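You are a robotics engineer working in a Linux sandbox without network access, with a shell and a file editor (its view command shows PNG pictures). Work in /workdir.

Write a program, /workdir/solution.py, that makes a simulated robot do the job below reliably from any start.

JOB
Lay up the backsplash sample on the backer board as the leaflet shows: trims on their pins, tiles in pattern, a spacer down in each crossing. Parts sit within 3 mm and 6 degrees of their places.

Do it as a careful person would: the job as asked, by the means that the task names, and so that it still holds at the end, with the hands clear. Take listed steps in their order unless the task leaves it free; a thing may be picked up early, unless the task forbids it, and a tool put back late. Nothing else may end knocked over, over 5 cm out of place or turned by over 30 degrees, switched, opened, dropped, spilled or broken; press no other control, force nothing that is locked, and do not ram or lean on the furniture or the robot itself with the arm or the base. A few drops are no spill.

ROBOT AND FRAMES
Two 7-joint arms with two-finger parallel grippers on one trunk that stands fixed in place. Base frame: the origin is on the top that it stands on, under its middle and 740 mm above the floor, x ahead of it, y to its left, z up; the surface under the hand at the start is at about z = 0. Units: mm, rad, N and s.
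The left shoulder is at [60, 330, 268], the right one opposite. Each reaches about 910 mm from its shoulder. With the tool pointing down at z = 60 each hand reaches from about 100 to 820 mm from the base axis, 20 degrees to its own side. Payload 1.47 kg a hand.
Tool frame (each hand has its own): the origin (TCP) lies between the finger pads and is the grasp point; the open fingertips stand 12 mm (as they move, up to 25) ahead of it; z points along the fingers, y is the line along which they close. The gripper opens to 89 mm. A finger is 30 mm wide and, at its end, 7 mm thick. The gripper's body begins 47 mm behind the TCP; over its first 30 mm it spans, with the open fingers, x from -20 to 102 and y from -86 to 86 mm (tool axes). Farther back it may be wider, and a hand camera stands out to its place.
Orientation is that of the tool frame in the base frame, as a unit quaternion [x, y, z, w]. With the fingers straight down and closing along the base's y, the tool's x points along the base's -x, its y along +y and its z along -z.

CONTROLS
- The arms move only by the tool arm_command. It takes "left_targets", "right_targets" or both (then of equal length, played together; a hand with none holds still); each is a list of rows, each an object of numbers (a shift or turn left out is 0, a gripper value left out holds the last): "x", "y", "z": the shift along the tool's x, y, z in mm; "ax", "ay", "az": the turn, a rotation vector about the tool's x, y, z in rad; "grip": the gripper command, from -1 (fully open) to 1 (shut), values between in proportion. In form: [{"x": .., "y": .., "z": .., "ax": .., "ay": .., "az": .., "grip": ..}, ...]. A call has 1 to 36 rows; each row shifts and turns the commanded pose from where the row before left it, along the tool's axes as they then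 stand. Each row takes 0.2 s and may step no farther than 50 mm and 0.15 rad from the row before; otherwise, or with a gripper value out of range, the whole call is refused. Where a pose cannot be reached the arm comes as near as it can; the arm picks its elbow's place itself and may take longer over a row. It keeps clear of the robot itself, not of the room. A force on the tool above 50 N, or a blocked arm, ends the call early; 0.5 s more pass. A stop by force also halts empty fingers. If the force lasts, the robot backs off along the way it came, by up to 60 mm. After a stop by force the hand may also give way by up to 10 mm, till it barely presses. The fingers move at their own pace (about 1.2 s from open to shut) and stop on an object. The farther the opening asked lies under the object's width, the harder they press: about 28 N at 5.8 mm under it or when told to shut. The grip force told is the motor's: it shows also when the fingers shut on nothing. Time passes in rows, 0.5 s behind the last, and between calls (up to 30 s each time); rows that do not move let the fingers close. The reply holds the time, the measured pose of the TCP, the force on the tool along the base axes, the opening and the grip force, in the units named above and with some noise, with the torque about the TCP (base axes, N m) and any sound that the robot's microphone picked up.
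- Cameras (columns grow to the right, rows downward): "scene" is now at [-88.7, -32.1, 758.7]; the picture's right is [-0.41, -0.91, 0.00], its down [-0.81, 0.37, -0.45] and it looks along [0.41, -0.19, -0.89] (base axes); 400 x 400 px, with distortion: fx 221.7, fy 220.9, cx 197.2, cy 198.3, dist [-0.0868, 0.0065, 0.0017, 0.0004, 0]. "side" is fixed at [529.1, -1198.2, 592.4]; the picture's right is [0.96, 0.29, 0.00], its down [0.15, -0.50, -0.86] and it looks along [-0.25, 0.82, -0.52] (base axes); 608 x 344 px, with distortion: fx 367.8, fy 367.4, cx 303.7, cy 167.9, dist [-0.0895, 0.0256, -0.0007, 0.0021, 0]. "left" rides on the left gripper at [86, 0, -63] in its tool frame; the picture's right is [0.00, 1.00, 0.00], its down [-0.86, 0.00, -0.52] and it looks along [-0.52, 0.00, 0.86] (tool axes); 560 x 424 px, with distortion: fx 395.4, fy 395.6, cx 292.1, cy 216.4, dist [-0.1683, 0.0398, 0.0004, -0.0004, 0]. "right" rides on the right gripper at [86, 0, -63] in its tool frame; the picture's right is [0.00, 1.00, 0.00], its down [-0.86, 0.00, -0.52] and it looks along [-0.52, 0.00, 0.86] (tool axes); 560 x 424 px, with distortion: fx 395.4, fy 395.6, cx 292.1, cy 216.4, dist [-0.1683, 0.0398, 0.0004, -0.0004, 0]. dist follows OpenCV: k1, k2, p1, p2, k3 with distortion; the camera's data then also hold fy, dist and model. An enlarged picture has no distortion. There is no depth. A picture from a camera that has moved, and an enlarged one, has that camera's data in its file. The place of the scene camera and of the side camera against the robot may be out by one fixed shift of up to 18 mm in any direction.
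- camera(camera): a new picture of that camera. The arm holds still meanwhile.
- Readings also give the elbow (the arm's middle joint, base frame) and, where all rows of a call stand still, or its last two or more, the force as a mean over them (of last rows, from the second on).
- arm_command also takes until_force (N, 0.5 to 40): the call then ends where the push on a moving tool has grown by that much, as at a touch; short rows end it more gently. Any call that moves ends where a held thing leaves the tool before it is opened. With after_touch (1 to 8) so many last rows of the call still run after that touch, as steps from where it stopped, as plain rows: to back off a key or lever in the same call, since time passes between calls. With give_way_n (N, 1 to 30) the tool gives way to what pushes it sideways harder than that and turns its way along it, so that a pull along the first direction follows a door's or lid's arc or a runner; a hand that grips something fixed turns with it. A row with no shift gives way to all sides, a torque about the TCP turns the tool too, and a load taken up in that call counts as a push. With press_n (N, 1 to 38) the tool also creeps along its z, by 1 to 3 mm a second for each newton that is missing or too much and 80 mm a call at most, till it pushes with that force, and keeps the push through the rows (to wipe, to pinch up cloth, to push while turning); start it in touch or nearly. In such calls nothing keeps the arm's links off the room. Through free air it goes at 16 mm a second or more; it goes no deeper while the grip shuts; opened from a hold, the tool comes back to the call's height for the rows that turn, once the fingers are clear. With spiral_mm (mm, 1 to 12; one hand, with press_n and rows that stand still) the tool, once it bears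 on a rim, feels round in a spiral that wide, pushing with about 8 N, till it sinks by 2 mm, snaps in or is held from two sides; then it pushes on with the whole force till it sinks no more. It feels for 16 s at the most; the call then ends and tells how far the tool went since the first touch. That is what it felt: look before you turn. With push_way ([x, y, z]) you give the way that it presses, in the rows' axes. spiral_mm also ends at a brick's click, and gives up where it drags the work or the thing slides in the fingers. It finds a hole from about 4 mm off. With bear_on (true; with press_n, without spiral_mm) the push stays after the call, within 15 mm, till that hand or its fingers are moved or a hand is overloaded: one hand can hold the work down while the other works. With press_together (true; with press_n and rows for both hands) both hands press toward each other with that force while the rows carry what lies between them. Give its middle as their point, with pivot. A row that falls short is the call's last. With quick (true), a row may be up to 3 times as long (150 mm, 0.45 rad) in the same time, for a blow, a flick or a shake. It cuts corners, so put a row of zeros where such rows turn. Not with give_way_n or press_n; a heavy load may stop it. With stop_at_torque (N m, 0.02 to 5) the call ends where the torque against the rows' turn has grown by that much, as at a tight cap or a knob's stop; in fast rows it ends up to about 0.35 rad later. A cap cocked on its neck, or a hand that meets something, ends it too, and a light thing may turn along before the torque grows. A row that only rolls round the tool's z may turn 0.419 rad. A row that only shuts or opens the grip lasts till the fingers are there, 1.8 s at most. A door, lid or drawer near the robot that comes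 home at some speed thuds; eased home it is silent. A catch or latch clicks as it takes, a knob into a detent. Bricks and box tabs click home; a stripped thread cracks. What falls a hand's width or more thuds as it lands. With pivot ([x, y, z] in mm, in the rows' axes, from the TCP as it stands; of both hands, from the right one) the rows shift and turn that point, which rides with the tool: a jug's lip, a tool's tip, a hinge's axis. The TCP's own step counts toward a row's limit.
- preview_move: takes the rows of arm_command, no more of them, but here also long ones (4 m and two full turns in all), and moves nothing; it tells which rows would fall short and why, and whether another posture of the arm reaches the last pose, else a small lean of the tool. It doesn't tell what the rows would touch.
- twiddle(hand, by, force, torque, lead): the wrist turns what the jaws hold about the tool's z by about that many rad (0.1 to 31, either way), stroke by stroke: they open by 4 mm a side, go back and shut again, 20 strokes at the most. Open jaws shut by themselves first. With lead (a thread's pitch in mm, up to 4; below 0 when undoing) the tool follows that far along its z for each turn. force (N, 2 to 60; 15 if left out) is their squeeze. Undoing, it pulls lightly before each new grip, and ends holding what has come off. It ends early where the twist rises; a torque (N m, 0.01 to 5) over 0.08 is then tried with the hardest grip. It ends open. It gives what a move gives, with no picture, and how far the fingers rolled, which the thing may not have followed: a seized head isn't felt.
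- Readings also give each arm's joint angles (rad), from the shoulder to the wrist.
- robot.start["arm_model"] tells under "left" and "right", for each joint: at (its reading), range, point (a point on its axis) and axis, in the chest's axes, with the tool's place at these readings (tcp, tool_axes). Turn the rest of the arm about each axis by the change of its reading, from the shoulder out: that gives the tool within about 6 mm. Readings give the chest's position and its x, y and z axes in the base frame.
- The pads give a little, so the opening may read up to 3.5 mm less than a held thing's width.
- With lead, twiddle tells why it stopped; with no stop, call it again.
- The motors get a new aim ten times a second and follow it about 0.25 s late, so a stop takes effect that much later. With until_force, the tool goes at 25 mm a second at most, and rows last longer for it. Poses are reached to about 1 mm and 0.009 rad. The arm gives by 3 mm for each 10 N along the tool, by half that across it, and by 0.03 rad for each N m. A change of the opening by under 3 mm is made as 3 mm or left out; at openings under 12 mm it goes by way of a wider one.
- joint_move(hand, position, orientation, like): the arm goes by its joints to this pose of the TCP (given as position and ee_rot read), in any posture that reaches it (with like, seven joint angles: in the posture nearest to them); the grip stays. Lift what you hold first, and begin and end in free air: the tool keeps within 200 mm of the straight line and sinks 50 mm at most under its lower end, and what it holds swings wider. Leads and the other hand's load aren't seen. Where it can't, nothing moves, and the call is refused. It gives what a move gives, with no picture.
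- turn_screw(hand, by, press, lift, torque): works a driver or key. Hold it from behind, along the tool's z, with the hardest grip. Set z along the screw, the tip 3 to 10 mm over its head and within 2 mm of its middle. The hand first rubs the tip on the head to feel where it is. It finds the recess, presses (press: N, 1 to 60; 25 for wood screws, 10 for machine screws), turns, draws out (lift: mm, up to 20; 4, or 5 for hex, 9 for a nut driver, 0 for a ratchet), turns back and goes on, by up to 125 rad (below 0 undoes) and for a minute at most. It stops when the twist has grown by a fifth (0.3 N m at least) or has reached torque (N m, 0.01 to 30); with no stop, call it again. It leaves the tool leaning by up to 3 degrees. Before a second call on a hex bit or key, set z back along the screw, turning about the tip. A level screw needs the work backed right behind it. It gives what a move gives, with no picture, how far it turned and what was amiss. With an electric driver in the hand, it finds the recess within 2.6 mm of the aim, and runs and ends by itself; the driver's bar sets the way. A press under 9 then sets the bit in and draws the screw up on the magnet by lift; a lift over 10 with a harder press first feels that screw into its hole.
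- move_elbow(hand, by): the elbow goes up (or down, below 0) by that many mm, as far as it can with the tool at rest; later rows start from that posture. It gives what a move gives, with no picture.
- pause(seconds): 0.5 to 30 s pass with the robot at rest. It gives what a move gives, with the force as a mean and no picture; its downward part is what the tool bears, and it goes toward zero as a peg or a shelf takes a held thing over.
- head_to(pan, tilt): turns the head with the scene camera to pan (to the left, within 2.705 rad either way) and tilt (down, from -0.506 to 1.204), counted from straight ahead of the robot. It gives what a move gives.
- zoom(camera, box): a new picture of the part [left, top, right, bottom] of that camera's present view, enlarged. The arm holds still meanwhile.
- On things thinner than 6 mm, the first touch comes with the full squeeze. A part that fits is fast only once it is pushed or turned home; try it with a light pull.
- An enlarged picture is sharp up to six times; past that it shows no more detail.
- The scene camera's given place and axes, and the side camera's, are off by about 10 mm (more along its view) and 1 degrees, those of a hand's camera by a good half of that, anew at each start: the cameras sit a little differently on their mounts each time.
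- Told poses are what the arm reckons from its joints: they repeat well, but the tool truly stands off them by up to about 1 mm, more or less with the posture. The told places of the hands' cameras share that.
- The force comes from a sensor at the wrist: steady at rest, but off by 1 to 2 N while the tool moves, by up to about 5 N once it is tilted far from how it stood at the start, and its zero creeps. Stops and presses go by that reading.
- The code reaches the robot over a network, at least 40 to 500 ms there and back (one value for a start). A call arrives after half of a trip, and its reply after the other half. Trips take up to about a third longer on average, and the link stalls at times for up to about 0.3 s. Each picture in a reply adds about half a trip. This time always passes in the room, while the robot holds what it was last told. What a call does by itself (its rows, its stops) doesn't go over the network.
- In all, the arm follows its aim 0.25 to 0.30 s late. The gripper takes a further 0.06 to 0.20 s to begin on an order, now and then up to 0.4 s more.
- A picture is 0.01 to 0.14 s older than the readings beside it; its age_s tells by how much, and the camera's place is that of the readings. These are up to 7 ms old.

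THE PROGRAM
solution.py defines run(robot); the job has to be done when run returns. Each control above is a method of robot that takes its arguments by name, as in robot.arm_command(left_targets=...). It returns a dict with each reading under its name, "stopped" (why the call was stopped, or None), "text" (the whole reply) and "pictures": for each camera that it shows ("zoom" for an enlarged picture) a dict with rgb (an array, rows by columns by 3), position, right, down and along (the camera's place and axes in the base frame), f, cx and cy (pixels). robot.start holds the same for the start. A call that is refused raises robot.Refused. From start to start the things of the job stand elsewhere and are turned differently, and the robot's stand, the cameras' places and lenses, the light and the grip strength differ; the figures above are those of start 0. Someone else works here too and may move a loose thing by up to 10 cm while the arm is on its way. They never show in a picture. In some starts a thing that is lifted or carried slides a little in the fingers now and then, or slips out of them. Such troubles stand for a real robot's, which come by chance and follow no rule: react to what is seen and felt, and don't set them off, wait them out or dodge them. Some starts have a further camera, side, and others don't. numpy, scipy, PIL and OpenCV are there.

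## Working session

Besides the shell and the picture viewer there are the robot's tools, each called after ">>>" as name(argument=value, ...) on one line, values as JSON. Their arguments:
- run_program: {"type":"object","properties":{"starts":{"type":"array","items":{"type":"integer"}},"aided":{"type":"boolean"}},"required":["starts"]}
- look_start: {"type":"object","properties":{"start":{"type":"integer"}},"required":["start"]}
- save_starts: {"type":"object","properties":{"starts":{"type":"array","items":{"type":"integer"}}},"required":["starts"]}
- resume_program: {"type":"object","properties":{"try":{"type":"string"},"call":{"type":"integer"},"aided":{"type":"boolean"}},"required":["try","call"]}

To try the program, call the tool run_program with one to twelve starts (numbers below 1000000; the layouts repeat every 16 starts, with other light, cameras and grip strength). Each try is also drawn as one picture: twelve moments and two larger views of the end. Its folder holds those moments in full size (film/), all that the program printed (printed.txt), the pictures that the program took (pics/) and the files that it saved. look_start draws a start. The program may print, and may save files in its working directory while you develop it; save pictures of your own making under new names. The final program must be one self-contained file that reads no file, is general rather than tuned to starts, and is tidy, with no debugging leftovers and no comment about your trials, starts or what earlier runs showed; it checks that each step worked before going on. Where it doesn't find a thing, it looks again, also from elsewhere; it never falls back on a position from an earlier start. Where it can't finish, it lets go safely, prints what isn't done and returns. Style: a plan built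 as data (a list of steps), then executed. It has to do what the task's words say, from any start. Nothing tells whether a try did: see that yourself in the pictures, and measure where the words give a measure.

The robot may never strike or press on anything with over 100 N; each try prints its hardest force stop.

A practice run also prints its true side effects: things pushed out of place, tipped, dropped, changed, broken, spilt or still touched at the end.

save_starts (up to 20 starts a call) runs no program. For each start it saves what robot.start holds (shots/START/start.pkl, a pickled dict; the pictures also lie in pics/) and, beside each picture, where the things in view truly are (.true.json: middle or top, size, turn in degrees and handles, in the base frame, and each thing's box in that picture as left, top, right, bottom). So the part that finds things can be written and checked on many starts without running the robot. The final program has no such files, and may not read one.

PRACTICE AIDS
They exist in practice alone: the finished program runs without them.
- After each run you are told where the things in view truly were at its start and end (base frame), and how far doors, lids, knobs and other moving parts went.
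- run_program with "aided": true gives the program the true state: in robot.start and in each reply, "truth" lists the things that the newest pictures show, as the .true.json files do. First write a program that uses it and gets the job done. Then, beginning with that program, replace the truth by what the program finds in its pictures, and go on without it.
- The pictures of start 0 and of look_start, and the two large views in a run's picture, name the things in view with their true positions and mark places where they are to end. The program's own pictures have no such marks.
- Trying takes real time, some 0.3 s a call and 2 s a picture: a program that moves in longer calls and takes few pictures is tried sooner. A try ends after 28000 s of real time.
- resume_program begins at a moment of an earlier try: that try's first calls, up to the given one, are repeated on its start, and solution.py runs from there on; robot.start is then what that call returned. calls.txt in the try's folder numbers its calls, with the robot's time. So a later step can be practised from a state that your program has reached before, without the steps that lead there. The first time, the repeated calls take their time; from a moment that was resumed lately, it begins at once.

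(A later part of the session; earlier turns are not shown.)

>>> run_program(starts=[1,2,3,6])

```text
start 1: the program ran to its end; ended at 35 s after 33 calls; force stops 0; side effects: none; picture: runs/007_start1/film.png
truly, at the start (base frame, mm): backer board middle [312.0, -190.0, 11.0], turned -90.0 degrees; edge trim middle [309.0, -580.0, 6.0], turned -84.0 degrees; edge trim middle [320.0, -622.0, 6.0], turned -90.0 degrees; wall tile middle [70.0, -163.0, 5.0], turned -163.0 degrees; wall tile middle [506.0, 255.0, 5.0], turned 63.0 degrees; wall tile middle [165.0, 197.0, 5.0], turned 170.0 degrees; wall tile middle [539.0, 67.0, 5.0], turned 173.0 degrees; wall tile middle [179.0, 289.0, 5.0], turned -168.0 degrees; wall tile middle [327.0, 265.0, 5.0], turned -60.0 degrees; liner tile middle [424.0, -492.0, 5.0], turned 106.0 degrees; liner tile middle [358.0, -672.0, 5.0], turned -10.0 degrees; liner tile middle [235.0, -478.0, 5.0], turned 109.0 degrees; wall tile middle [152.0, 95.0, 5.0], turned 171.0 degrees; wall tile middle [290.0, 68.0, 5.0], turned -109.0 degrees; wall tile middle [144.0, -56.0, 5.0], turned -92.0 degrees; cross spacer middle [472.0, -61.0, 14.0], turned -164.0 degrees
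truly, at the end (base frame, mm): backer board middle [312.0, -190.0, 11.0], turned -90.0 degrees; edge trim middle [309.0, -580.0, 6.0], turned -84.0 degrees; edge trim middle [320.0, -622.0, 6.0], turned -90.0 degrees; wall tile middle [70.0, -163.0, 5.0], turned -163.0 degrees; wall tile middle [506.0, 255.0, 5.0], turned 63.0 degrees; wall tile middle [165.0, 197.0, 5.0], turned 170.0 degrees; wall tile middle [539.0, 67.0, 5.0], turned 173.0 degrees; wall tile middle [179.0, 289.0, 5.0], turned -168.0 degrees; wall tile middle [327.0, 265.0, 5.0], turned -60.0 degrees; liner tile middle [424.0, -492.0, 5.0], turned 106.0 degrees; liner tile middle [358.0, -672.0, 5.0], turned -10.0 degrees; liner tile middle [235.0, -478.0, 5.0], turned 109.0 degrees; wall tile middle [152.0, 95.0, 5.0], turned 171.0 degrees; wall tile middle [290.0, 68.0, 5.0], turned -109.0 degrees; wall tile middle [144.0, -56.0, 5.0], turned -92.0 degrees; cross spacer middle [472.0, -61.0, 14.0], turned -164.0 degrees
jm right [ 300. -330.  120.] err [ 0.1 -0.1  0.3] [-0.16 -0.   -0.  ] None t 5.3 real 3.60 want [-0.   -0.7   0.    2.97  0.    0.88  1.57] got [-0.024, -0.702, 0.031, 2.964, 0.023, 0.88, 1.555]
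[  0.   0. -40.] [-0.5  0.1  0. ] [-0.24  0.24  0.16] 6.3 1.24
[-1.  0.  0.] [0.5 0.3 0.2] [-0.16 -0.    0.16] 7.2 0.70
[-1.  0.  0.] [0.5 0.3 0.2] [-0.16 -0.    0.16] 8.2 0.69
[-1.  0.  0.] [ 0.2 -0.2  0. ] [-0.16 -0.    0.16] 9.2 0.83
[-1.  0.  0.] [ 0.1  0.2 -0.2] [-0.16 -0.    0.16] 10.2 0.70
[-0.4  0.   0. ] [-0.5  0.2 -0.2] [-0.16 -0.    0.16] 11.1 0.67
[-0.4  0.   0. ] [-0.   0.2 -0.1] [-0.16 -0.    0.16] 12.1 0.95
[-0.4  0.   0. ] [ 0.4  0.2 -0.1] [-0.16 -0.    0.16] 13.1 0.73
[10.  0.  0.] [-0.1 -0.4 -0.2] [-0.24  0.08  0.16] 14.0 0.73
[-8.  0.  0.] [ 0.5 -0.1 -0.3] [-0.24 -0.08  0.16] 15.0 0.73
[-1.5  0.   0. ] [-0.1  0.2 -0.2] [-0.16 -0.    0.16] 16.0 0.78
[ 0.  0. 15.] [ 0.2 -0.1  0.1] [-0.24 -0.08  0.16] 17.0 0.73
[  0.   0. -15.] [-0.4  0.4 -0.1] [-0.24  0.08  0.16] 17.9 1.17
[  0.   0. -10.] [0.4 0.3 0. ] [-0.16 -0.    0.16] 18.9 0.72
[ 1.01 -1.06  5.12] [-0.61 -0.24 -0.12] [-0.16 -0.    0.16] 19.9 0.76
[ 0.84 -4.29  2.89] [-0.05  0.04 -0.72] [-0.16 -0.    0.16] 20.9 0.77
[10.43  7.58 -5.63] [ 0.82  0.27 -0.09] [-0.16 -0.    0.16] 21.8 0.78
[-10.12  -4.99   0.33] [ 0.05 -0.25 -0.42] [-0.16 -0.16  0.08] 22.8 0.75
[-18.6   -1.75  -9.97] [-0.15 -0.1  -0.15] [-0.16 -0.16  0.08] 23.8 1.05
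[-5.86 -4.35 -2.53] [ 0.1   0.36 -0.42] [-0.16 -0.    0.08] 24.8 0.72
[ 3.29  8.34 -1.03] [-0.19 -0.08  0.31] [-0.16 -0.    0.08] 25.7 0.71
[10.93 -5.32  2.81] [ 0.08 -0.26  0.2 ] [-0.08 -0.08  0.08] 26.7 0.71
[ 0.9   0.09 -0.74] [-0.22 -0.56 -0.46] [-0.16 -0.    0.08] 27.6 0.72
[-0.92 -0.46  0.22] [-0.1   0.4  -0.38] [-0.16 -0.    0.08] 28.6 0.78
[-1.01 -0.21 -0.16] [-0.29  0.01 -0.32] [-0.16 -0.    0.08] 29.6 1.04
[0.54 0.21 0.36] [ 0.37 -0.6   0.52] [-0.16 -0.    0.08] 30.6 0.66
[-0.65 -0.13  0.78] [-0.08 -0.17 -0.26] [-0.16 -0.    0.08] 31.6 0.77
[ 1.49 -1.26  1.51] [-0.77 -0.32 -0.27] [-0.16 -0.    0.08] 32.8 0.92
pic 0.76 [ 86.1  -1.  -64.3]
pic 0.62 [ 86.   -0.9 -64.3]
pic 0.60 [ 86.   -0.9 -64.3]
[-0.57 -0.32 -0.27]

start 2: the program ran to its end; ended at 34 s after 33 calls; force stops 0; side effects: none; picture: runs/007_start2/film.png
truly, at the start (base frame, mm): backer board middle [307.0, -209.0, 11.0], turned -91.0 degrees; edge trim middle [340.0, -569.0, 6.0], turned -89.0 degrees; edge trim middle [269.0, -608.0, 6.0], turned 90.0 degrees; wall tile middle [245.0, -479.0, 5.0], turned -120.0 degrees; wall tile middle [448.0, 200.0, 5.0], turned -88.0 degrees; wall tile middle [298.0, 203.0, 5.0], turned -100.0 degrees; wall tile middle [563.0, 295.0, 5.0], turned 73.0 degrees; wall tile middle [279.0, 91.0, 5.0], turned 7.0 degrees; wall tile middle [375.0, 217.0, 5.0], turned -88.0 degrees; liner tile middle [462.0, -505.0, 5.0], turned 18.0 degrees; liner tile middle [355.0, -472.0, 5.0], turned -96.0 degrees; liner tile middle [107.0, -457.0, 5.0], turned -94.0 degrees; wall tile middle [191.0, 261.0, 5.0], turned -68.0 degrees; wall tile middle [412.0, 68.0, 5.0], turned -64.0 degrees; wall tile middle [140.0, -22.0, 5.0], turned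 89.0 degrees; cross spacer middle [472.0, -41.0, 14.0], turned -98.0 degrees
truly, at the end (base frame, mm): backer board middle [307.0, -209.0, 11.0], turned -91.0 degrees; edge trim middle [340.0, -569.0, 6.0], turned -89.0 degrees; edge trim middle [269.0, -608.0, 6.0], turned 90.0 degrees; wall tile middle [245.0, -479.0, 5.0], turned -120.0 degrees; wall tile middle [448.0, 200.0, 5.0], turned -88.0 degrees; wall tile middle [298.0, 203.0, 5.0], turned -100.0 degrees; wall tile middle [563.0, 295.0, 5.0], turned 73.0 degrees; wall tile middle [279.0, 91.0, 5.0], turned 7.0 degrees; wall tile middle [375.0, 217.0, 5.0], turned -88.0 degrees; liner tile middle [462.0, -505.0, 5.0], turned 18.0 degrees; liner tile middle [355.0, -472.0, 5.0], turned -96.0 degrees; liner tile middle [107.0, -457.0, 5.0], turned -94.0 degrees; wall tile middle [191.0, 261.0, 5.0], turned -68.0 degrees; wall tile middle [412.0, 68.0, 5.0], turned -64.0 degrees; wall tile middle [140.0, -22.0, 5.0], turned 89.0 degrees; cross spacer middle [472.0, -41.0, 14.0], turned -98.0 degrees
jm right [ 300. -330.  120.] err [ 0.4 -0.1 -0.3] [ 0.16  0.   -0.08] None t 5.3 real 3.57 want [-0.   -0.7   0.    2.96  0.    0.88  1.57] got [-0.01, -0.7, 0.012, 2.964, 0.012, 0.876, 1.564]
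[  0.   0. -40.] [-0.1 -0.2 -0.1] [ 0.08  0.08 -0.  ] 6.2 1.06
[-1.  0.  0.] [-0.4  0.   0. ] [ 0.08 -0.08 -0.  ] 7.2 0.72
[-1.  0.  0.] [-0.2  0.4 -0.1] [ 0.08 -0.08 -0.  ] 8.1 0.64
[-1.  0.  0.] [-0.4 -0.2  0. ] [ 0.08 -0.08 -0.  ] 9.1 0.70
[-1.  0.  0.] [-0.7 -0.3 -0.2] [ 0.  0. -0.] 10.0 0.69
[-0.4  0.   0. ] [-0.2 -0.3 -0.2] [ 0.  0. -0.] 10.9 0.71
[-0.4  0.   0. ] [ 0.2 -0.3 -0.2] [ 0.  0. -0.] 11.9 1.02
[-0.4  0.   0. ] [-0.2  0.3 -0.2] [ 0.  0. -0.] 12.8 0.75
[10.  0.  0.] [ 0.1 -0.7 -0.4] [ 0.  0. -0.] 13.8 0.69
[-8.  0.  0.] [-0.1  0.  -0.4] [ 0.08 -0.08 -0.  ] 14.7 0.71
[-1.5  0.   0. ] [ 0.3 -0.1 -0.2] [ 0.  0. -0.] 15.6 0.77
[ 0.  0. 15.] [-0.2  0.2 -0.5] [ 0.08 -0.08 -0.  ] 16.6 0.71
[  0.   0. -15.] [-0.  -0.4 -0.2] [ 0.  0. -0.] 17.5 1.11
[  0.   0. -10.] [-0.4  0.   0.4] [ 0.  0. -0.] 18.4 0.75
[ 1.01 -1.06  5.12] [ 0.19  0.26 -0.32] [ 0.08 -0.08 -0.  ] 19.4 0.73
[ 0.84 -4.29  2.89] [-0.35  0.14 -0.22] [ 0.16  0.   -0.  ] 20.3 0.72
[10.43  7.58 -5.63] [ 0.52  0.27 -0.29] [ 0.  0. -0.] 21.3 0.73
[-10.12  -4.99   0.33] [-0.55  0.05 -0.22] [ 0.08 -0.08 -0.  ] 22.2 0.75
[-18.6   -1.75  -9.97] [ 0.55 -0.1  -0.05] [ 0.08 -0.08 -0.  ] 23.1 0.97
[-5.86 -4.35 -2.53] [-0.1   0.26 -0.12] [ 0.16  0.   -0.  ] 24.1 0.73
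[ 3.29  8.34 -1.03] [-0.09 -0.28 -0.19] [0.   0.   0.16] 25.0 0.73
[10.93 -5.32  2.81] [-0.62 -0.36  0.2 ] [ 0.16  0.   -0.  ] 25.9 0.73
[ 0.9   0.09 -0.74] [-0.22 -0.26  0.34] [ 0.   -0.16 -0.  ] 26.9 0.74
[-0.92 -0.46  0.22] [0.6  0.2  0.22] [ 0.  0. -0.] 27.8 0.72
[-1.01 -0.21 -0.16] [ 0.31 -0.39  0.18] [ 0.   -0.16 -0.  ] 28.8 0.99
[0.54 0.21 0.36] [-0.23 -0.5  -0.18] [ 0.  0. -0.] 29.7 0.67
[-0.65 -0.13  0.78] [-0.68 -0.07 -0.16] [ 0.   -0.16 -0.  ] 30.6 0.68
[ 1.49 -1.26  1.51] [-0.37 -0.62 -0.27] [ 0.16  0.   -0.  ] 31.6 0.85
pic 0.71 [ 86.1  -0.6 -64.2]
pic 0.58 [ 86.   -0.6 -64.2]
pic 0.58 [ 86.   -0.6 -64.2]
[-0.37 -0.52 -0.27]

start 3: the program ran to its end; ended at 32 s after 33 calls; force stops 0; side effects: none; picture: runs/007_start3/film.png
truly, at the start (base frame, mm): backer board middle [312.0, -190.0, 11.0], turned -90.0 degrees; edge trim middle [357.0, -568.0, 6.0], turned 91.0 degrees; edge trim middle [316.0, -632.0, 6.0], turned 105.0 degrees; wall tile middle [162.0, -476.0, 5.0], turned 72.0 degrees; wall tile middle [508.0, 257.0, 5.0], turned 50.0 degrees; wall tile middle [351.0, 247.0, 5.0], turned -105.0 degrees; wall tile middle [211.0, 267.0, 5.0], turned -155.0 degrees; wall tile middle [291.0, 84.0, 5.0], turned -83.0 degrees; wall tile middle [600.0, 100.0, 5.0], turned 28.0 degrees; liner tile middle [388.0, -481.0, 5.0], turned -65.0 degrees; liner tile middle [515.0, -506.0, 5.0], turned 5.0 degrees; liner tile middle [280.0, -448.0, 5.0], turned -73.0 degrees; wall tile middle [117.0, 151.0, 5.0], turned -15.0 degrees; wall tile middle [390.0, 115.0, 5.0], turned -66.0 degrees; wall tile middle [130.0, 0.0, 5.0], turned 97.0 degrees; cross spacer middle [466.0, -81.0, 14.0], turned 149.0 degrees
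truly, at the end (base frame, mm): backer board middle [312.0, -190.0, 11.0], turned -90.0 degrees; edge trim middle [357.0, -568.0, 6.0], turned 91.0 degrees; edge trim middle [316.0, -632.0, 6.0], turned 105.0 degrees; wall tile middle [162.0, -476.0, 5.0], turned 72.0 degrees; wall tile middle [508.0, 257.0, 5.0], turned 50.0 degrees; wall tile middle [351.0, 247.0, 5.0], turned -105.0 degrees; wall tile middle [211.0, 267.0, 5.0], turned -155.0 degrees; wall tile middle [291.0, 84.0, 5.0], turned -83.0 degrees; wall tile middle [600.0, 100.0, 5.0], turned 28.0 degrees; liner tile middle [388.0, -481.0, 5.0], turned -65.0 degrees; liner tile middle [515.0, -506.0, 5.0], turned 5.0 degrees; liner tile middle [280.0, -448.0, 5.0], turned -73.0 degrees; wall tile middle [117.0, 151.0, 5.0], turned -15.0 degrees; wall tile middle [390.0, 115.0, 5.0], turned -66.0 degrees; wall tile middle [130.0, 0.0, 5.0], turned 97.0 degrees; cross spacer middle [466.0, -81.0, 14.0], turned 149.0 degrees
jm right [ 300. -330.  120.] err [ 0.1  0.2 -0.3] [0.32 0.16 0.16] None t 5.3 real 3.36 want [ 0.   -0.7   0.    2.96  0.    0.88  1.57] got [-0.031, -0.696, 0.033, 2.962, 0.033, 0.88, 1.541]
[  0.   0. -40.] [ 0.1 -0.2  0.3] [0.32 0.16 0.16] 6.2 0.72
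[-1.  0.  0.] [ 0.3 -0.2 -0.2] [0.32 0.16 0.32] 7.0 0.63
[-1.  0.  0.] [ 0.3  0.5 -0.3] [0.32 0.16 0.32] 7.9 0.64
[-1.  0.  0.] [ 0.1 -0.4  0. ] [0.24 0.08 0.16] 8.8 0.64
[-1.  0.  0.] [ 0.1  0.1 -0.4] [0.32 0.16 0.32] 9.7 0.68
[-0.4  0.   0. ] [ 0.6  0.  -0.4] [0.32 0.16 0.16] 10.6 0.62
[-0.4  0.   0. ] [-0.1  0.3 -0.4] [0.32 0.16 0.32] 11.4 0.89
[-0.4  0.   0. ] [ 0.4  0.3 -0.3] [0.32 0.16 0.16] 12.3 0.61
[10.  0.  0.] [-0.3 -0.3 -0.6] [0.32 0.16 0.16] 13.2 0.68
[-8.  0.  0.] [ 0.4 -0.4 -0.4] [0.24 0.08 0.32] 14.1 0.69
[-1.5  0.   0. ] [-0.2  0.3 -0.4] [0.32 0.16 0.32] 15.0 0.72
[ 0.  0. 15.] [-0.1  0.1 -0.1] [0.16 0.   0.32] 15.9 0.69
[  0.   0. -15.] [-0.6  0.2 -0.2] [0.32 0.32 0.32] 16.7 1.05
[  0.   0. -10.] [-0.1  0.1  0. ] [0.32 0.16 0.32] 17.6 0.68
[ 1.01 -1.06  5.12] [-0.71 -0.14 -0.32] [0.32 0.16 0.16] 18.5 0.69
[ 0.84 -4.29  2.89] [-0.25  0.44 -0.12] [0.24 0.08 0.32] 19.4 0.71
[10.43  7.58 -5.63] [0.82 0.37 0.21] [ 0.   -0.16 -0.16] 20.4 0.71
[-10.12  -4.99   0.33] [-0.35 -0.25 -0.62] [ 0.08 -0.08 -0.32] 21.3 0.76
[-18.6   -1.75  -9.97] [ 0.35 -0.3   0.05] [ 0.   -0.16 -0.32] 22.1 1.01
[-5.86 -4.35 -2.53] [-0.6  -0.14  0.08] [ 0.08 -0.08 -0.16] 23.0 0.71
[ 3.29  8.34 -1.03] [ 0.01 -0.38 -0.39] [-0.08 -0.08 -0.16] 23.9 0.63
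[10.93 -5.32  2.81] [ 0.28 -0.06  0.2 ] [ 0.08 -0.08 -0.32] 24.8 0.67
[ 0.9   0.09 -0.74] [ 0.08 -0.66 -0.46] [ 0.   -0.16 -0.32] 25.7 0.78
[-0.92 -0.46  0.22] [-0.4  -0.6  -0.38] [ 0.   -0.16 -0.16] 26.6 0.66
[-1.01 -0.21 -0.16] [-0.49  0.11 -0.32] [ 0.   -0.16 -0.16] 27.4 0.93
[0.54 0.21 0.36] [ 0.07 -0.5   0.42] [ 0.   -0.16 -0.32] 28.3 0.66
[-0.65 -0.13  0.78] [-0.28 -0.07 -0.56] [ 0.   -0.16 -0.16] 29.2 0.65
[ 1.49 -1.26  1.51] [-0.07 -0.72  0.13] [ 0.   -0.16 -0.32] 30.1 0.64
pic 0.96 [ 85.7   1.  -64.3]
pic 0.72 [ 85.7   1.1 -64.2]
pic 0.64 [ 85.7   1.1 -64.2]
[-0.27 -0.62 -0.07]

start 6: the program ran to its end; ended at 30 s after 33 calls; force stops 0; side effects: none; picture: runs/007_start6/film.png
truly, at the start (base frame, mm): backer board middle [316.0, -182.0, 11.0], turned -90.0 degrees; edge trim middle [374.0, -676.0, 6.0], turned 101.0 degrees; edge trim middle [358.0, -608.0, 6.0], turned -88.0 degrees; wall tile middle [180.0, -545.0, 5.0], turned 13.0 degrees; wall tile middle [445.0, 204.0, 5.0], turned -90.0 degrees; wall tile middle [296.0, 239.0, 5.0], turned -87.0 degrees; wall tile middle [225.0, 107.0, 5.0], turned -87.0 degrees; wall tile middle [108.0, -79.0, 5.0], turned 79.0 degrees; wall tile middle [377.0, 196.0, 5.0], turned -92.0 degrees; liner tile middle [463.0, -499.0, 5.0], turned 143.0 degrees; liner tile middle [371.0, -462.0, 5.0], turned -94.0 degrees; liner tile middle [297.0, -488.0, 5.0], turned -109.0 degrees; wall tile middle [308.0, 72.0, 5.0], turned -93.0 degrees; wall tile middle [489.0, 98.0, 5.0], turned 166.0 degrees; wall tile middle [13.0, 134.0, 5.0], turned -78.0 degrees; cross spacer middle [508.0, 231.0, 14.0], turned 172.0 degrees
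truly, at the end (base frame, mm): backer board middle [316.0, -182.0, 11.0], turned -90.0 degrees; edge trim middle [374.0, -676.0, 6.0], turned 101.0 degrees; edge trim middle [358.0, -608.0, 6.0], turned -88.0 degrees; wall tile middle [180.0, -545.0, 5.0], turned 13.0 degrees; wall tile middle [445.0, 204.0, 5.0], turned -90.0 degrees; wall tile middle [296.0, 239.0, 5.0], turned -87.0 degrees; wall tile middle [225.0, 107.0, 5.0], turned -87.0 degrees; wall tile middle [108.0, -79.0, 5.0], turned 79.0 degrees; wall tile middle [377.0, 196.0, 5.0], turned -92.0 degrees; liner tile middle [463.0, -499.0, 5.0], turned 143.0 degrees; liner tile middle [371.0, -462.0, 5.0], turned -94.0 degrees; liner tile middle [297.0, -488.0, 5.0], turned -109.0 degrees; wall tile middle [308.0, 72.0, 5.0], turned -93.0 degrees; wall tile middle [489.0, 98.0, 5.0], turned 166.0 degrees; wall tile middle [13.0, 134.0, 5.0], turned -78.0 degrees; cross spacer middle [508.0, 231.0, 14.0], turned 172.0 degrees
jm right [ 300. -330.  120.] err [ 0.3  0.2 -0.3] [-0.24 -0.08 -0.  ] None t 5.2 real 3.38 want [-0.   -0.7   0.    2.97 -0.    0.88  1.57] got [-0.023, -0.703, 0.031, 2.965, 0.023, 0.876, 1.557]
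[  0.   0. -40.] [-0.2 -0.3  0. ] [-0.16 -0.    0.16] 6.0 0.89
[-1.  0.  0.] [-0.5  0.1 -0.4] [-0.24 -0.08  0.16] 6.9 0.64
[-1.  0.  0.] [-0.4  0.   0.1] [-0.24 -0.08  0.16] 7.7 0.63
[-1.  0.  0.] [0.6 0.1 0. ] [-0.24 -0.08  0.16] 8.5 0.61
[-1.  0.  0.] [ 0.2 -0.4 -0.2] [-0.24 -0.08  0.16] 9.3 0.65
[-0.4  0.   0. ] [ 0.   0.1 -0.3] [-0.24 -0.08  0.16] 10.1 0.66
[-0.4  0.   0. ] [ 0.4  0.  -0.3] [-0.24 -0.08  0.16] 10.9 0.65
[-0.4  0.   0. ] [-0.4  0.4 -0.2] [-0.24 -0.08  0.16] 11.8 0.80
[10.  0.  0.] [-0.   0.1 -0.6] [-0.16 -0.    0.16] 12.6 0.65
[-8.  0.  0.] [-0.3  0.3 -0.2] [-0.24 -0.24  0.16] 13.4 0.66
[-1.5  0.   0. ] [ 0.3  0.4 -0.2] [-0.24 -0.08  0.16] 14.2 0.62
[ 0.  0. 15.] [-0.2  0.1  0.3] [-0.24 -0.24  0.16] 15.0 0.65
[  0.   0. -15.] [ 0.1  0.3 -0.3] [-0.16 -0.    0.16] 15.8 0.64
[  0.   0. -10.] [-0.   0.1 -0.1] [-0.24 -0.08  0.16] 16.6 0.63
[ 1.01 -1.06  5.12] [-0.41 -0.24 -0.32] [-0.24 -0.08  0.16] 17.4 0.95
[ 0.84 -4.29  2.89] [0.05 0.04 0.58] [-0.24 -0.24  0.16] 18.3 0.65
[10.43  7.58 -5.63] [-0.38 -0.03  0.31] [-0.24 -0.08  0.16] 19.1 0.65
[-10.12  -4.99   0.33] [-0.45 -0.35 -0.02] [-0.08 -0.24  0.16] 19.9 0.64
[-18.6   -1.75  -9.97] [ 0.35 -0.2  -0.05] [-0.24 -0.24  0.16] 20.7 0.67
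[-5.86 -4.35 -2.53] [-0.6  -0.04 -0.22] [-0.08 -0.08  0.16] 21.5 0.58
[ 3.29  8.34 -1.03] [-0.29 -0.08 -0.39] [-0.24 -0.08  0.16] 22.3 0.63
[10.93 -5.32  2.81] [ 0.28 -0.26 -0.4 ] [-0.08 -0.08  0.16] 23.1 0.91
[ 0.9   0.09 -0.74] [-0.82 -0.26  0.24] [-0.24 -0.08  0.16] 23.9 0.59
[-0.92 -0.46  0.22] [0.1  0.2  0.02] [-0.24 -0.08  0.16] 24.8 0.61
[-1.01 -0.21 -0.16] [-0.19 -0.29  0.18] [-0.24 -0.08  0.16] 25.6 0.59
[0.54 0.21 0.36] [-0.53 -0.5  -0.08] [-0.24 -0.08  0.16] 26.4 0.58
[-0.65 -0.13  0.78] [ 0.12 -0.27 -0.06] [-0.24 -0.08  0.16] 27.2 0.60
[ 1.49 -1.26  1.51] [-0.27 -0.02  0.03] [-0.24 -0.24  0.16] 28.0 0.58
pic 1.26 [ 86.2  -0.2 -64.2]
pic 0.74 [ 86.1  -0.2 -64.2]
pic 0.63 [ 86.1  -0.2 -64.1]
[-0.37  0.08 -0.07]
```

```bash
cd /workdir; ls -la --time-style=full-iso runs/*/film.png runs/*/solution.py | tail -12; cat runs/007*/printed.txt runs/008*/printed.txt | cut -c1-200
```

```text
-rw-r--r-- 1 agent agent  980853 1970-01-01 00:00:00.000000000 +0000 runs/005_start13/film.png
-rw-r--r-- 1 agent agent    4848 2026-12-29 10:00:48.473130162 +0000 runs/005_start13/solution.py
-rw-r--r-- 1 agent agent 1214552 1970-01-01 00:00:00.000000000 +0000 runs/006_start0/film.png
-rw-r--r-- 1 agent agent    7120 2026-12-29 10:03:02.327168904 +0000 runs/006_start0/solution.py
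-rw-r--r-- 1 agent agent  906772 1970-01-01 00:00:00.000000000 +0000 runs/007_start1/film.png
-rw-r--r-- 1 agent agent    4894 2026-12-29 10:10:52.106716723 +0000 runs/007_start1/solution.py
-rw-r--r-- 1 agent agent  968100 1970-01-01 00:00:00.000000000 +0000 runs/007_start2/film.png
-rw-r--r-- 1 agent agent    4894 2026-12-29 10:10:52.882256497 +0000 runs/007_start2/solution.py
-rw-r--r-- 1 agent agent  933938 1970-01-01 00:00:00.000000000 +0000 runs/007_start3/film.png
-rw-r--r-- 1 agent agent    4894 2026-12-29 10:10:50.091495233 +0000 runs/007_start3/solution.py
-rw-r--r-- 1 agent agent  893270 1970-01-01 00:00:00.000000000 +0000 runs/007_start6/film.png
-rw-r--r-- 1 agent agent    4894 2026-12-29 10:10:51.463216911 +0000 runs/007_start6/solution.py
jm right [ 300. -330.  120.] err [ 0.1 -0.1  0.3] [-0.16 -0.   -0.  ] None t 5.3 real 3.60 want [-0.   -0.7   0.    2.97  0.    0.88  1.57] got [-0.024, -0.702, 0.031, 2.964, 0.023, 0.88, 1.555]
[  0.   0. -40.] [-0.5  0.1  0. ] [-0.24  0.24  0.16] 6.3 1.24
[-1.  0.  0.] [0.5 0.3 0.2] [-0.16 -0.    0.16] 7.2 0.70
[-1.  0.  0.] [0.5 0.3 0.2] [-0.16 -0.    0.16] 8.2 0.69
[-1.  0.  0.] [ 0.2 -0.2  0. ] [-0.16 -0.    0.16] 9.2 0.83
[-1.  0.  0.] [ 0.1  0.2 -0.2] [-0.16 -0.    0.16] 10.2 0.70
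[-0.4  0.   0. ] [-0.5  0.2 -0.2] [-0.16 -0.    0.16] 11.1 0.67
[-0.4  0.   0. ] [-0.   0.2 -0.1] [-0.16 -0.    0.16] 12.1 0.95
[-0.4  0.   0. ] [ 0.4  0.2 -0.1] [-0.16 -0.    0.16] 13.1 0.73
[10.  0.  0.] [-0.1 -0.4 -0.2] [-0.24  0.08  0.16] 14.0 0.73
[-8.  0.  0.] [ 0.5 -0.1 -0.3] [-0.24 -0.08  0.16] 15.0 0.73
[-1.5  0.   0. ] [-0.1  0.2 -0.2] [-0.16 -0.    0.16] 16.0 0.78
[ 0.  0. 15.] [ 0.2 -0.1  0.1] [-0.24 -0.08  0.16] 17.0 0.73
[  0.   0. -15.] [-0.4  0.4 -0.1] [-0.24  0.08  0.16] 17.9 1.17
[  0.   0. -10.] [0.4 0.3 0. ] [-0.16 -0.    0.16] 18.9 0.72
[ 1.01 -1.06  5.12] [-0.61 -0.24 -0.12] [-0.16 -0.    0.16] 19.9 0.76
[ 0.84 -4.29  2.89] [-0.05  0.04 -0.72] [-0.16 -0.    0.16] 20.9 0.77
[10.43  7.58 -5.63] [ 0.82  0.27 -0.09] [-0.16 -0.    0.16] 21.8 0.78
[-10.12  -4.99   0.33] [ 0.05 -0.25 -0.42] [-0.16 -0.16  0.08] 22.8 0.75
[-18.6   -1.75  -9.97] [-0.15 -0.1  -0.15] [-0.16 -0.16  0.08] 23.8 1.05
[-5.86 -4.35 -2.53] [ 0.1   0.36 -0.42] [-0.16 -0.    0.08] 24.8 0.72
[ 3.29  8.34 -1.03] [-0.19 -0.08  0.31] [-0.16 -0.    0.08] 25.7 0.71
[10.93 -5.32  2.81] [ 0.08 -0.26  0.2 ] [-0.08 -0.08  0.08] 26.7 0.71
[ 0.9   0.09 -0.74] [-0.22 -0.56 -0.46] [-0.16 -0.    0.08] 27.6 0.72
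[-0.92 -0.46  0.22] [-0.1   0.4  -0.38] [-0.16 -0.    0.08] 28.6 0.78
[-1.01 -0.21 -0.16] [-0.29  0.01 -0.32] [-0.16 -0.    0.08] 29.6 1.04
[0.54 0.21 0.36] [ 0.37 -0.6   0.52] [-0.16 -0.    0.08] 30.6 0.66
[-0.65 -0.13  0.78] [-0.08 -0.17 -0.26] [-0.16 -0.    0.08] 31.6 0.77
[ 1.49 -1.26  1.51] [-0.77 -0.32 -0.27] [-0.16 -0.    0.08] 32.8 0.92
pic 0.76 [ 86.1  -1.  -64.3]
pic 0.62 [ 86.   -0.9 -64.3]
pic 0.60 [ 86.   -0.9 -64.3]
[-0.57 -0.32 -0.27]
jm right [ 300. -330.  120.] err [ 0.4 -0.1 -0.3] [ 0.16  0.   -0.08] None t 5.3 real 3.57 want [-0.   -0.7   0.    2.96  0.    0.88  1.57] got [-0.01, -0.7, 0.012, 2.964, 0.012, 0.876, 1.564]
[  0.   0. -40.] [-0.1 -0.2 -0.1] [ 0.08  0.08 -0.  ] 6.2 1.06
[-1.  0.  0.] [-0.4  0.   0. ] [ 0.08 -0.08 -0.  ] 7.2 0.72
[-1.  0.  0.] [-0.2  0.4 -0.1] [ 0.08 -0.08 -0.  ] 8.1 0.64
[-1.  0.  0.] [-0.4 -0.2  0. ] [ 0.08 -0.08 -0.  ] 9.1 0.70
[-1.  0.  0.] [-0.7 -0.3 -0.2] [ 0.  0. -0.] 10.0 0.69
[-0.4  0.   0. ] [-0.2 -0.3 -0.2] [ 0.  0. -0.] 10.9 0.71
[-0.4  0.   0. ] [ 0.2 -0.3 -0.2] [ 0.  0. -0.] 11.9 1.02
[-0.4  0.   0. ] [-0.2  0.3 -0.2] [ 0.  0. -0.] 12.8 0.75
[10.  0.  0.] [ 0.1 -0.7 -0.4] [ 0.  0. -0.] 13.8 0.69
[-8.  0.  0.] [-0.1  0.  -0.4] [ 0.08 -0.08 -0.  ] 14.7 0.71
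[-1.5  0.   0. ] [ 0.3 -0.1 -0.2] [ 0.  0. -0.] 15.6 0.77
[ 0.  0. 15.] [-0.2  0.2 -0.5] [ 0.08 -0.08 -0.  ] 16.6 0.71
[  0.   0. -15.] [-0.  -0.4 -0.2] [ 0.  0. -0.] 17.5 1.11
[  0.   0. -10.] [-0.4  0.   0.4] [ 0.  0. -0.] 18.4 0.75
[ 1.01 -1.06  5.12] [ 0.19  0.26 -0.32] [ 0.08 -0.08 -0.  ] 19.4 0.73
[ 0.84 -4.29  2.89] [-0.35  0.14 -0.22] [ 0.16  0.   -0.  ] 20.3 0.72
[10.43  7.58 -5.63] [ 0.52  0.27 -0.29] [ 0.  0. -0.] 21.3 0.73
[-10.12  -4.99   0.33] [-0.55  0.05 -0.22] [ 0.08 -0.08 -0.  ] 22.2 0.75
[-18.6   -1.75  -9.97] [ 0.55 -0.1  -0.05] [ 0.08 -0.08 -0.  ] 23.1 0.97
[-5.86 -4.35 -2.53] [-0.1   0.26 -0.12] [ 0.16  0.   -0.  ] 24.1 0.73
[ 3.29  8.34 -1.03] [-0.09 -0.28 -0.19] [0.   0.   0.16] 25.0 0.73
[10.93 -5.32  2.81] [-0.62 -0.36  0.2 ] [ 0.16  0.   -0.  ] 25.9 0.73
[ 0.9   0.09 -0.74] [-0.22 -0.26  0.34] [ 0.   -0.16 -0.  ] 26.9 0.74
[-0.92 -0.46  0.22] [0.6  0.2  0.22] [ 0.  0. -0.] 27.8 0.72
[-1.01 -0.21 -0.16] [ 0.31 -0.39  0.18] [ 0.   -0.16 -0.  ] 28.8 0.99
[0.54 0.21 0.36] [-0.23 -0.5  -0.18] [ 0.  0. -0.] 29.7 0.67
[-0.65 -0.13  0.78] [-0.68 -0.07 -0.16] [ 0.   -0.16 -0.  ] 30.6 0.68
[ 1.49 -1.26  1.51] [-0.37 -0.62 -0.27] [ 0.16  0.   -0.  ] 31.6 0.85
pic 0.71 [ 86.1  -0.6 -64.2]
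pic 0.58 [ 86.   -0.6 -64.2]
pic 0.58 [ 86.   -0.6 -64.2]
[-0.37 -0.52 -0.27]
jm right [ 300. -330.  120.] err [ 0.1  0.2 -0.3] [0.32 0.16 0.16] None t 5.3 real 3.36 want [ 0.   -0.7   0.    2.96  0.    0.88  1.57] got [-0.031, -0.696, 0.033, 2.962, 0.033, 0.88, 1.541]
[  0.   0. -40.] [ 0.1 -0.2  0.3] [0.32 0.16 0.16] 6.2 0.72
[-1.  0.  0.] [ 0.3 -0.2 -0.2] [0.32 0.16 0.32] 7.0 0.63
[-1.  0.  0.] [ 0.3  0.5 -0.3] [0.32 0.16 0.32] 7.9 0.64
[-1.  0.  0.] [ 0.1 -0.4  0. ] [0.24 0.08 0.16] 8.8 0.64
[-1.  0.  0.] [ 0.1  0.1 -0.4] [0.32 0.16 0.32] 9.7 0.68
[-0.4  0.   0. ] [ 0.6  0.  -0.4] [0.32 0.16 0.16] 10.6 0.62
[-0.4  0.   0. ] [-0.1  0.3 -0.4] [0.32 0.16 0.32] 11.4 0.89
[-0.4  0.   0. ] [ 0.4  0.3 -0.3] [0.32 0.16 0.16] 12.3 0.61
[10.  0.  0.] [-0.3 -0.3 -0.6] [0.32 0.16 0.16] 13.2 0.68
[-8.  0.  0.] [ 0.4 -0.4 -0.4] [0.24 0.08 0.32] 14.1 0.69
[-1.5  0.   0. ] [-0.2  0.3 -0.4] [0.32 0.16 0.32] 15.0 0.72
[ 0.  0. 15.] [-0.1  0.1 -0.1] [0.16 0.   0.32] 15.9 0.69
[  0.   0. -15.] [-0.6  0.2 -0.2] [0.32 0.32 0.32] 16.7 1.05
[  0.   0. -10.] [-0.1  0.1  0. ] [0.32 0.16 0.32] 17.6 0.68
[ 1.01 -1.06  5.12] [-0.71 -0.14 -0.32] [0.32 0.16 0.16] 18.5 0.69
[ 0.84 -4.29  2.89] [-0.25  0.44 -0.12] [0.24 0.08 0.32] 19.4 0.71
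[10.43  7.58 -5.63] [0.82 0.37 0.21] [ 0.   -0.16 -0.16] 20.4 0.71
[-10.12  -4.99   0.33] [-0.35 -0.25 -0.62] [ 0.08 -0.08 -0.32] 21.3 0.76
[-18.6   -1.75  -9.97] [ 0.35 -0.3   0.05] [ 0.   -0.16 -0.32] 22.1 1.01
[-5.86 -4.35 -2.53] [-0.6  -0.14  0.08] [ 0.08 -0.08 -0.16] 23.0 0.71
[ 3.29  8.34 -1.03] [ 0.01 -0.38 -0.39] [-0.08 -0.08 -0.16] 23.9 0.63
[10.93 -5.32  2.81] [ 0.28 -0.06  0.2 ] [ 0.08 -0.08 -0.32] 24.8 0.67
[ 0.9   0.09 -0.74] [ 0.08 -0.66 -0.46] [ 0.   -0.16 -0.32] 25.7 0.78
[-0.92 -0.46  0.22] [-0.4  -0.6  -0.38] [ 0.   -0.16 -0.16] 26.6 0.66
[-1.01 -0.21 -0.16] [-0.49  0.11 -0.32] [ 0.   -0.16 -0.16] 27.4 0.93
[0.54 0.21 0.36] [ 0.07 -0.5   0.42] [ 0.   -0.16 -0.32] 28.3 0.66
[-0.65 -0.13  0.78] [-0.28 -0.07 -0.56] [ 0.   -0.16 -0.16] 29.2 0.65
[ 1.49 -1.26  1.51] [-0.07 -0.72  0.13] [ 0.   -0.16 -0.32] 30.1 0.64
pic 0.96 [ 85.7   1.  -64.3]
pic 0.72 [ 85.7   1.1 -64.2]
pic 0.64 [ 85.7   1.1 -64.2]
[-0.27 -0.62 -0.07]
jm right [ 300. -330.  120.] err [ 0.3  0.2 -0.3] [-0.24 -0.08 -0.  ] None t 5.2 real 3.38 want [-0.   -0.7   0.    2.97 -0.    0.88  1.57] got [-0.023, -0.703, 0.031, 2.965, 0.023, 0.876, 1.557]
[  0.   0. -40.] [-0.2 -0.3  0. ] [-0.16 -0.    0.16] 6.0 0.89
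[-1.  0.  0.] [-0.5  0.1 -0.4] [-0.24 -0.08  0.16] 6.9 0.64
[-1.  0.  0.] [-0.4  0.   0.1] [-0.24 -0.08  0.16] 7.7 0.63
[-1.  0.  0.] [0.6 0.1 0. ] [-0.24 -0.08  0.16] 8.5 0.61
[-1.  0.  0.] [ 0.2 -0.4 -0.2] [-0.24 -0.08  0.16] 9.3 0.65
[-0.4  0.   0. ] [ 0.   0.1 -0.3] [-0.24 -0.08  0.16] 10.1 0.66
[-0.4  0.   0. ] [ 0.4  0.  -0.3] [-0.24 -0.08  0.16] 10.9 0.65
[-0.4  0.   0. ] [-0.4  0.4 -0.2] [-0.24 -0.08  0.16] 11.8 0.80
[10.  0.  0.] [-0.   0.1 -0.6] [-0.16 -0.    0.16] 12.6 0.65
[-8.  0.  0.] [-0.3  0.3 -0.2] [-0.24 -0.24  0.16] 13.4 0.66
[-1.5  0.   0. ] [ 0.3  0.4 -0.2] [-0.24 -0.08  0.16] 14.2 0.62
[ 0.  0. 15.] [-0.2  0.1  0.3] [-0.24 -0.24  0.16] 15.0 0.65
[  0.   0. -15.] [ 0.1  0.3 -0.3] [-0.16 -0.    0.16] 15.8 0.64
[  0.   0. -10.] [-0.   0.1 -0.1] [-0.24 -0.08  0.16] 16.6 0.63
[ 1.01 -1.06  5.12] [-0.41 -0.24 -0.32] [-0.24 -0.08  0.16] 17.4 0.95
[ 0.84 -4.29  2.89] [0.05 0.04 0.58] [-0.24 -0.24  0.16] 18.3 0.65
[10.43  7.58 -5.63] [-0.38 -0.03  0.31] [-0.24 -0.08  0.16] 19.1 0.65
[-10.12  -4.99   0.33] [-0.45 -0.35 -0.02] [-0.08 -0.24  0.16] 19.9 0.64
[-18.6   -1.75  -9.97] [ 0.35 -0.2  -0.05] [-0.24 -0.24  0.16] 20.7 0.67
[-5.86 -4.35 -2.53] [-0.6  -0.04 -0.22] [-0.08 -0.08  0.16] 21.5 0.58
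[ 3.29  8.34 -1.03] [-0.29 -0.08 -0.39] [-0.24 -0.08  0.16] 22.3 0.63
[10.93 -5.32  2.81] [ 0.28 -0.26 -0.4 ] [-0.08 -0.08  0.16] 23.1 0.91
[ 0.9   0.09 -0.74] [-0.82 -0.26  0.24] [-0.24 -0.08  0.16] 23.9 0.59
[-0.92 -0.46  0.22] [0.1  0.2  0.02] [-0.24 -0.08  0.16] 24.8 0.61
[-1.01 -0.21 -0.16] [-0.19 -0.29  0.18] [-0.24 -0.08  0.16] 25.6 0.59
[0.54 0.21 0.36] [-0.53 -0.5  -0.08] [-0.24 -0.08  0.16] 26.4 0.58
[-0.65 -0.13  0.78] [ 0.12 -0.27 -0.06] [-0.24 -0.08  0.16] 27.2 0.60
[ 1.49 -1.26  1.51] [-0.27 -0.02  0.03] [-0.24 -0.24  0.16] 28.0 0.58
pic 1.26 [ 86.2  -0.2 -64.2]
pic 0.74 [ 86.1  -0.2 -64.2]
pic 0.63 [ 86.1  -0.2 -64.1]
[-0.37  0.08 -0.07]cat: 'runs/008*/printed.txt': No such file or directory
```

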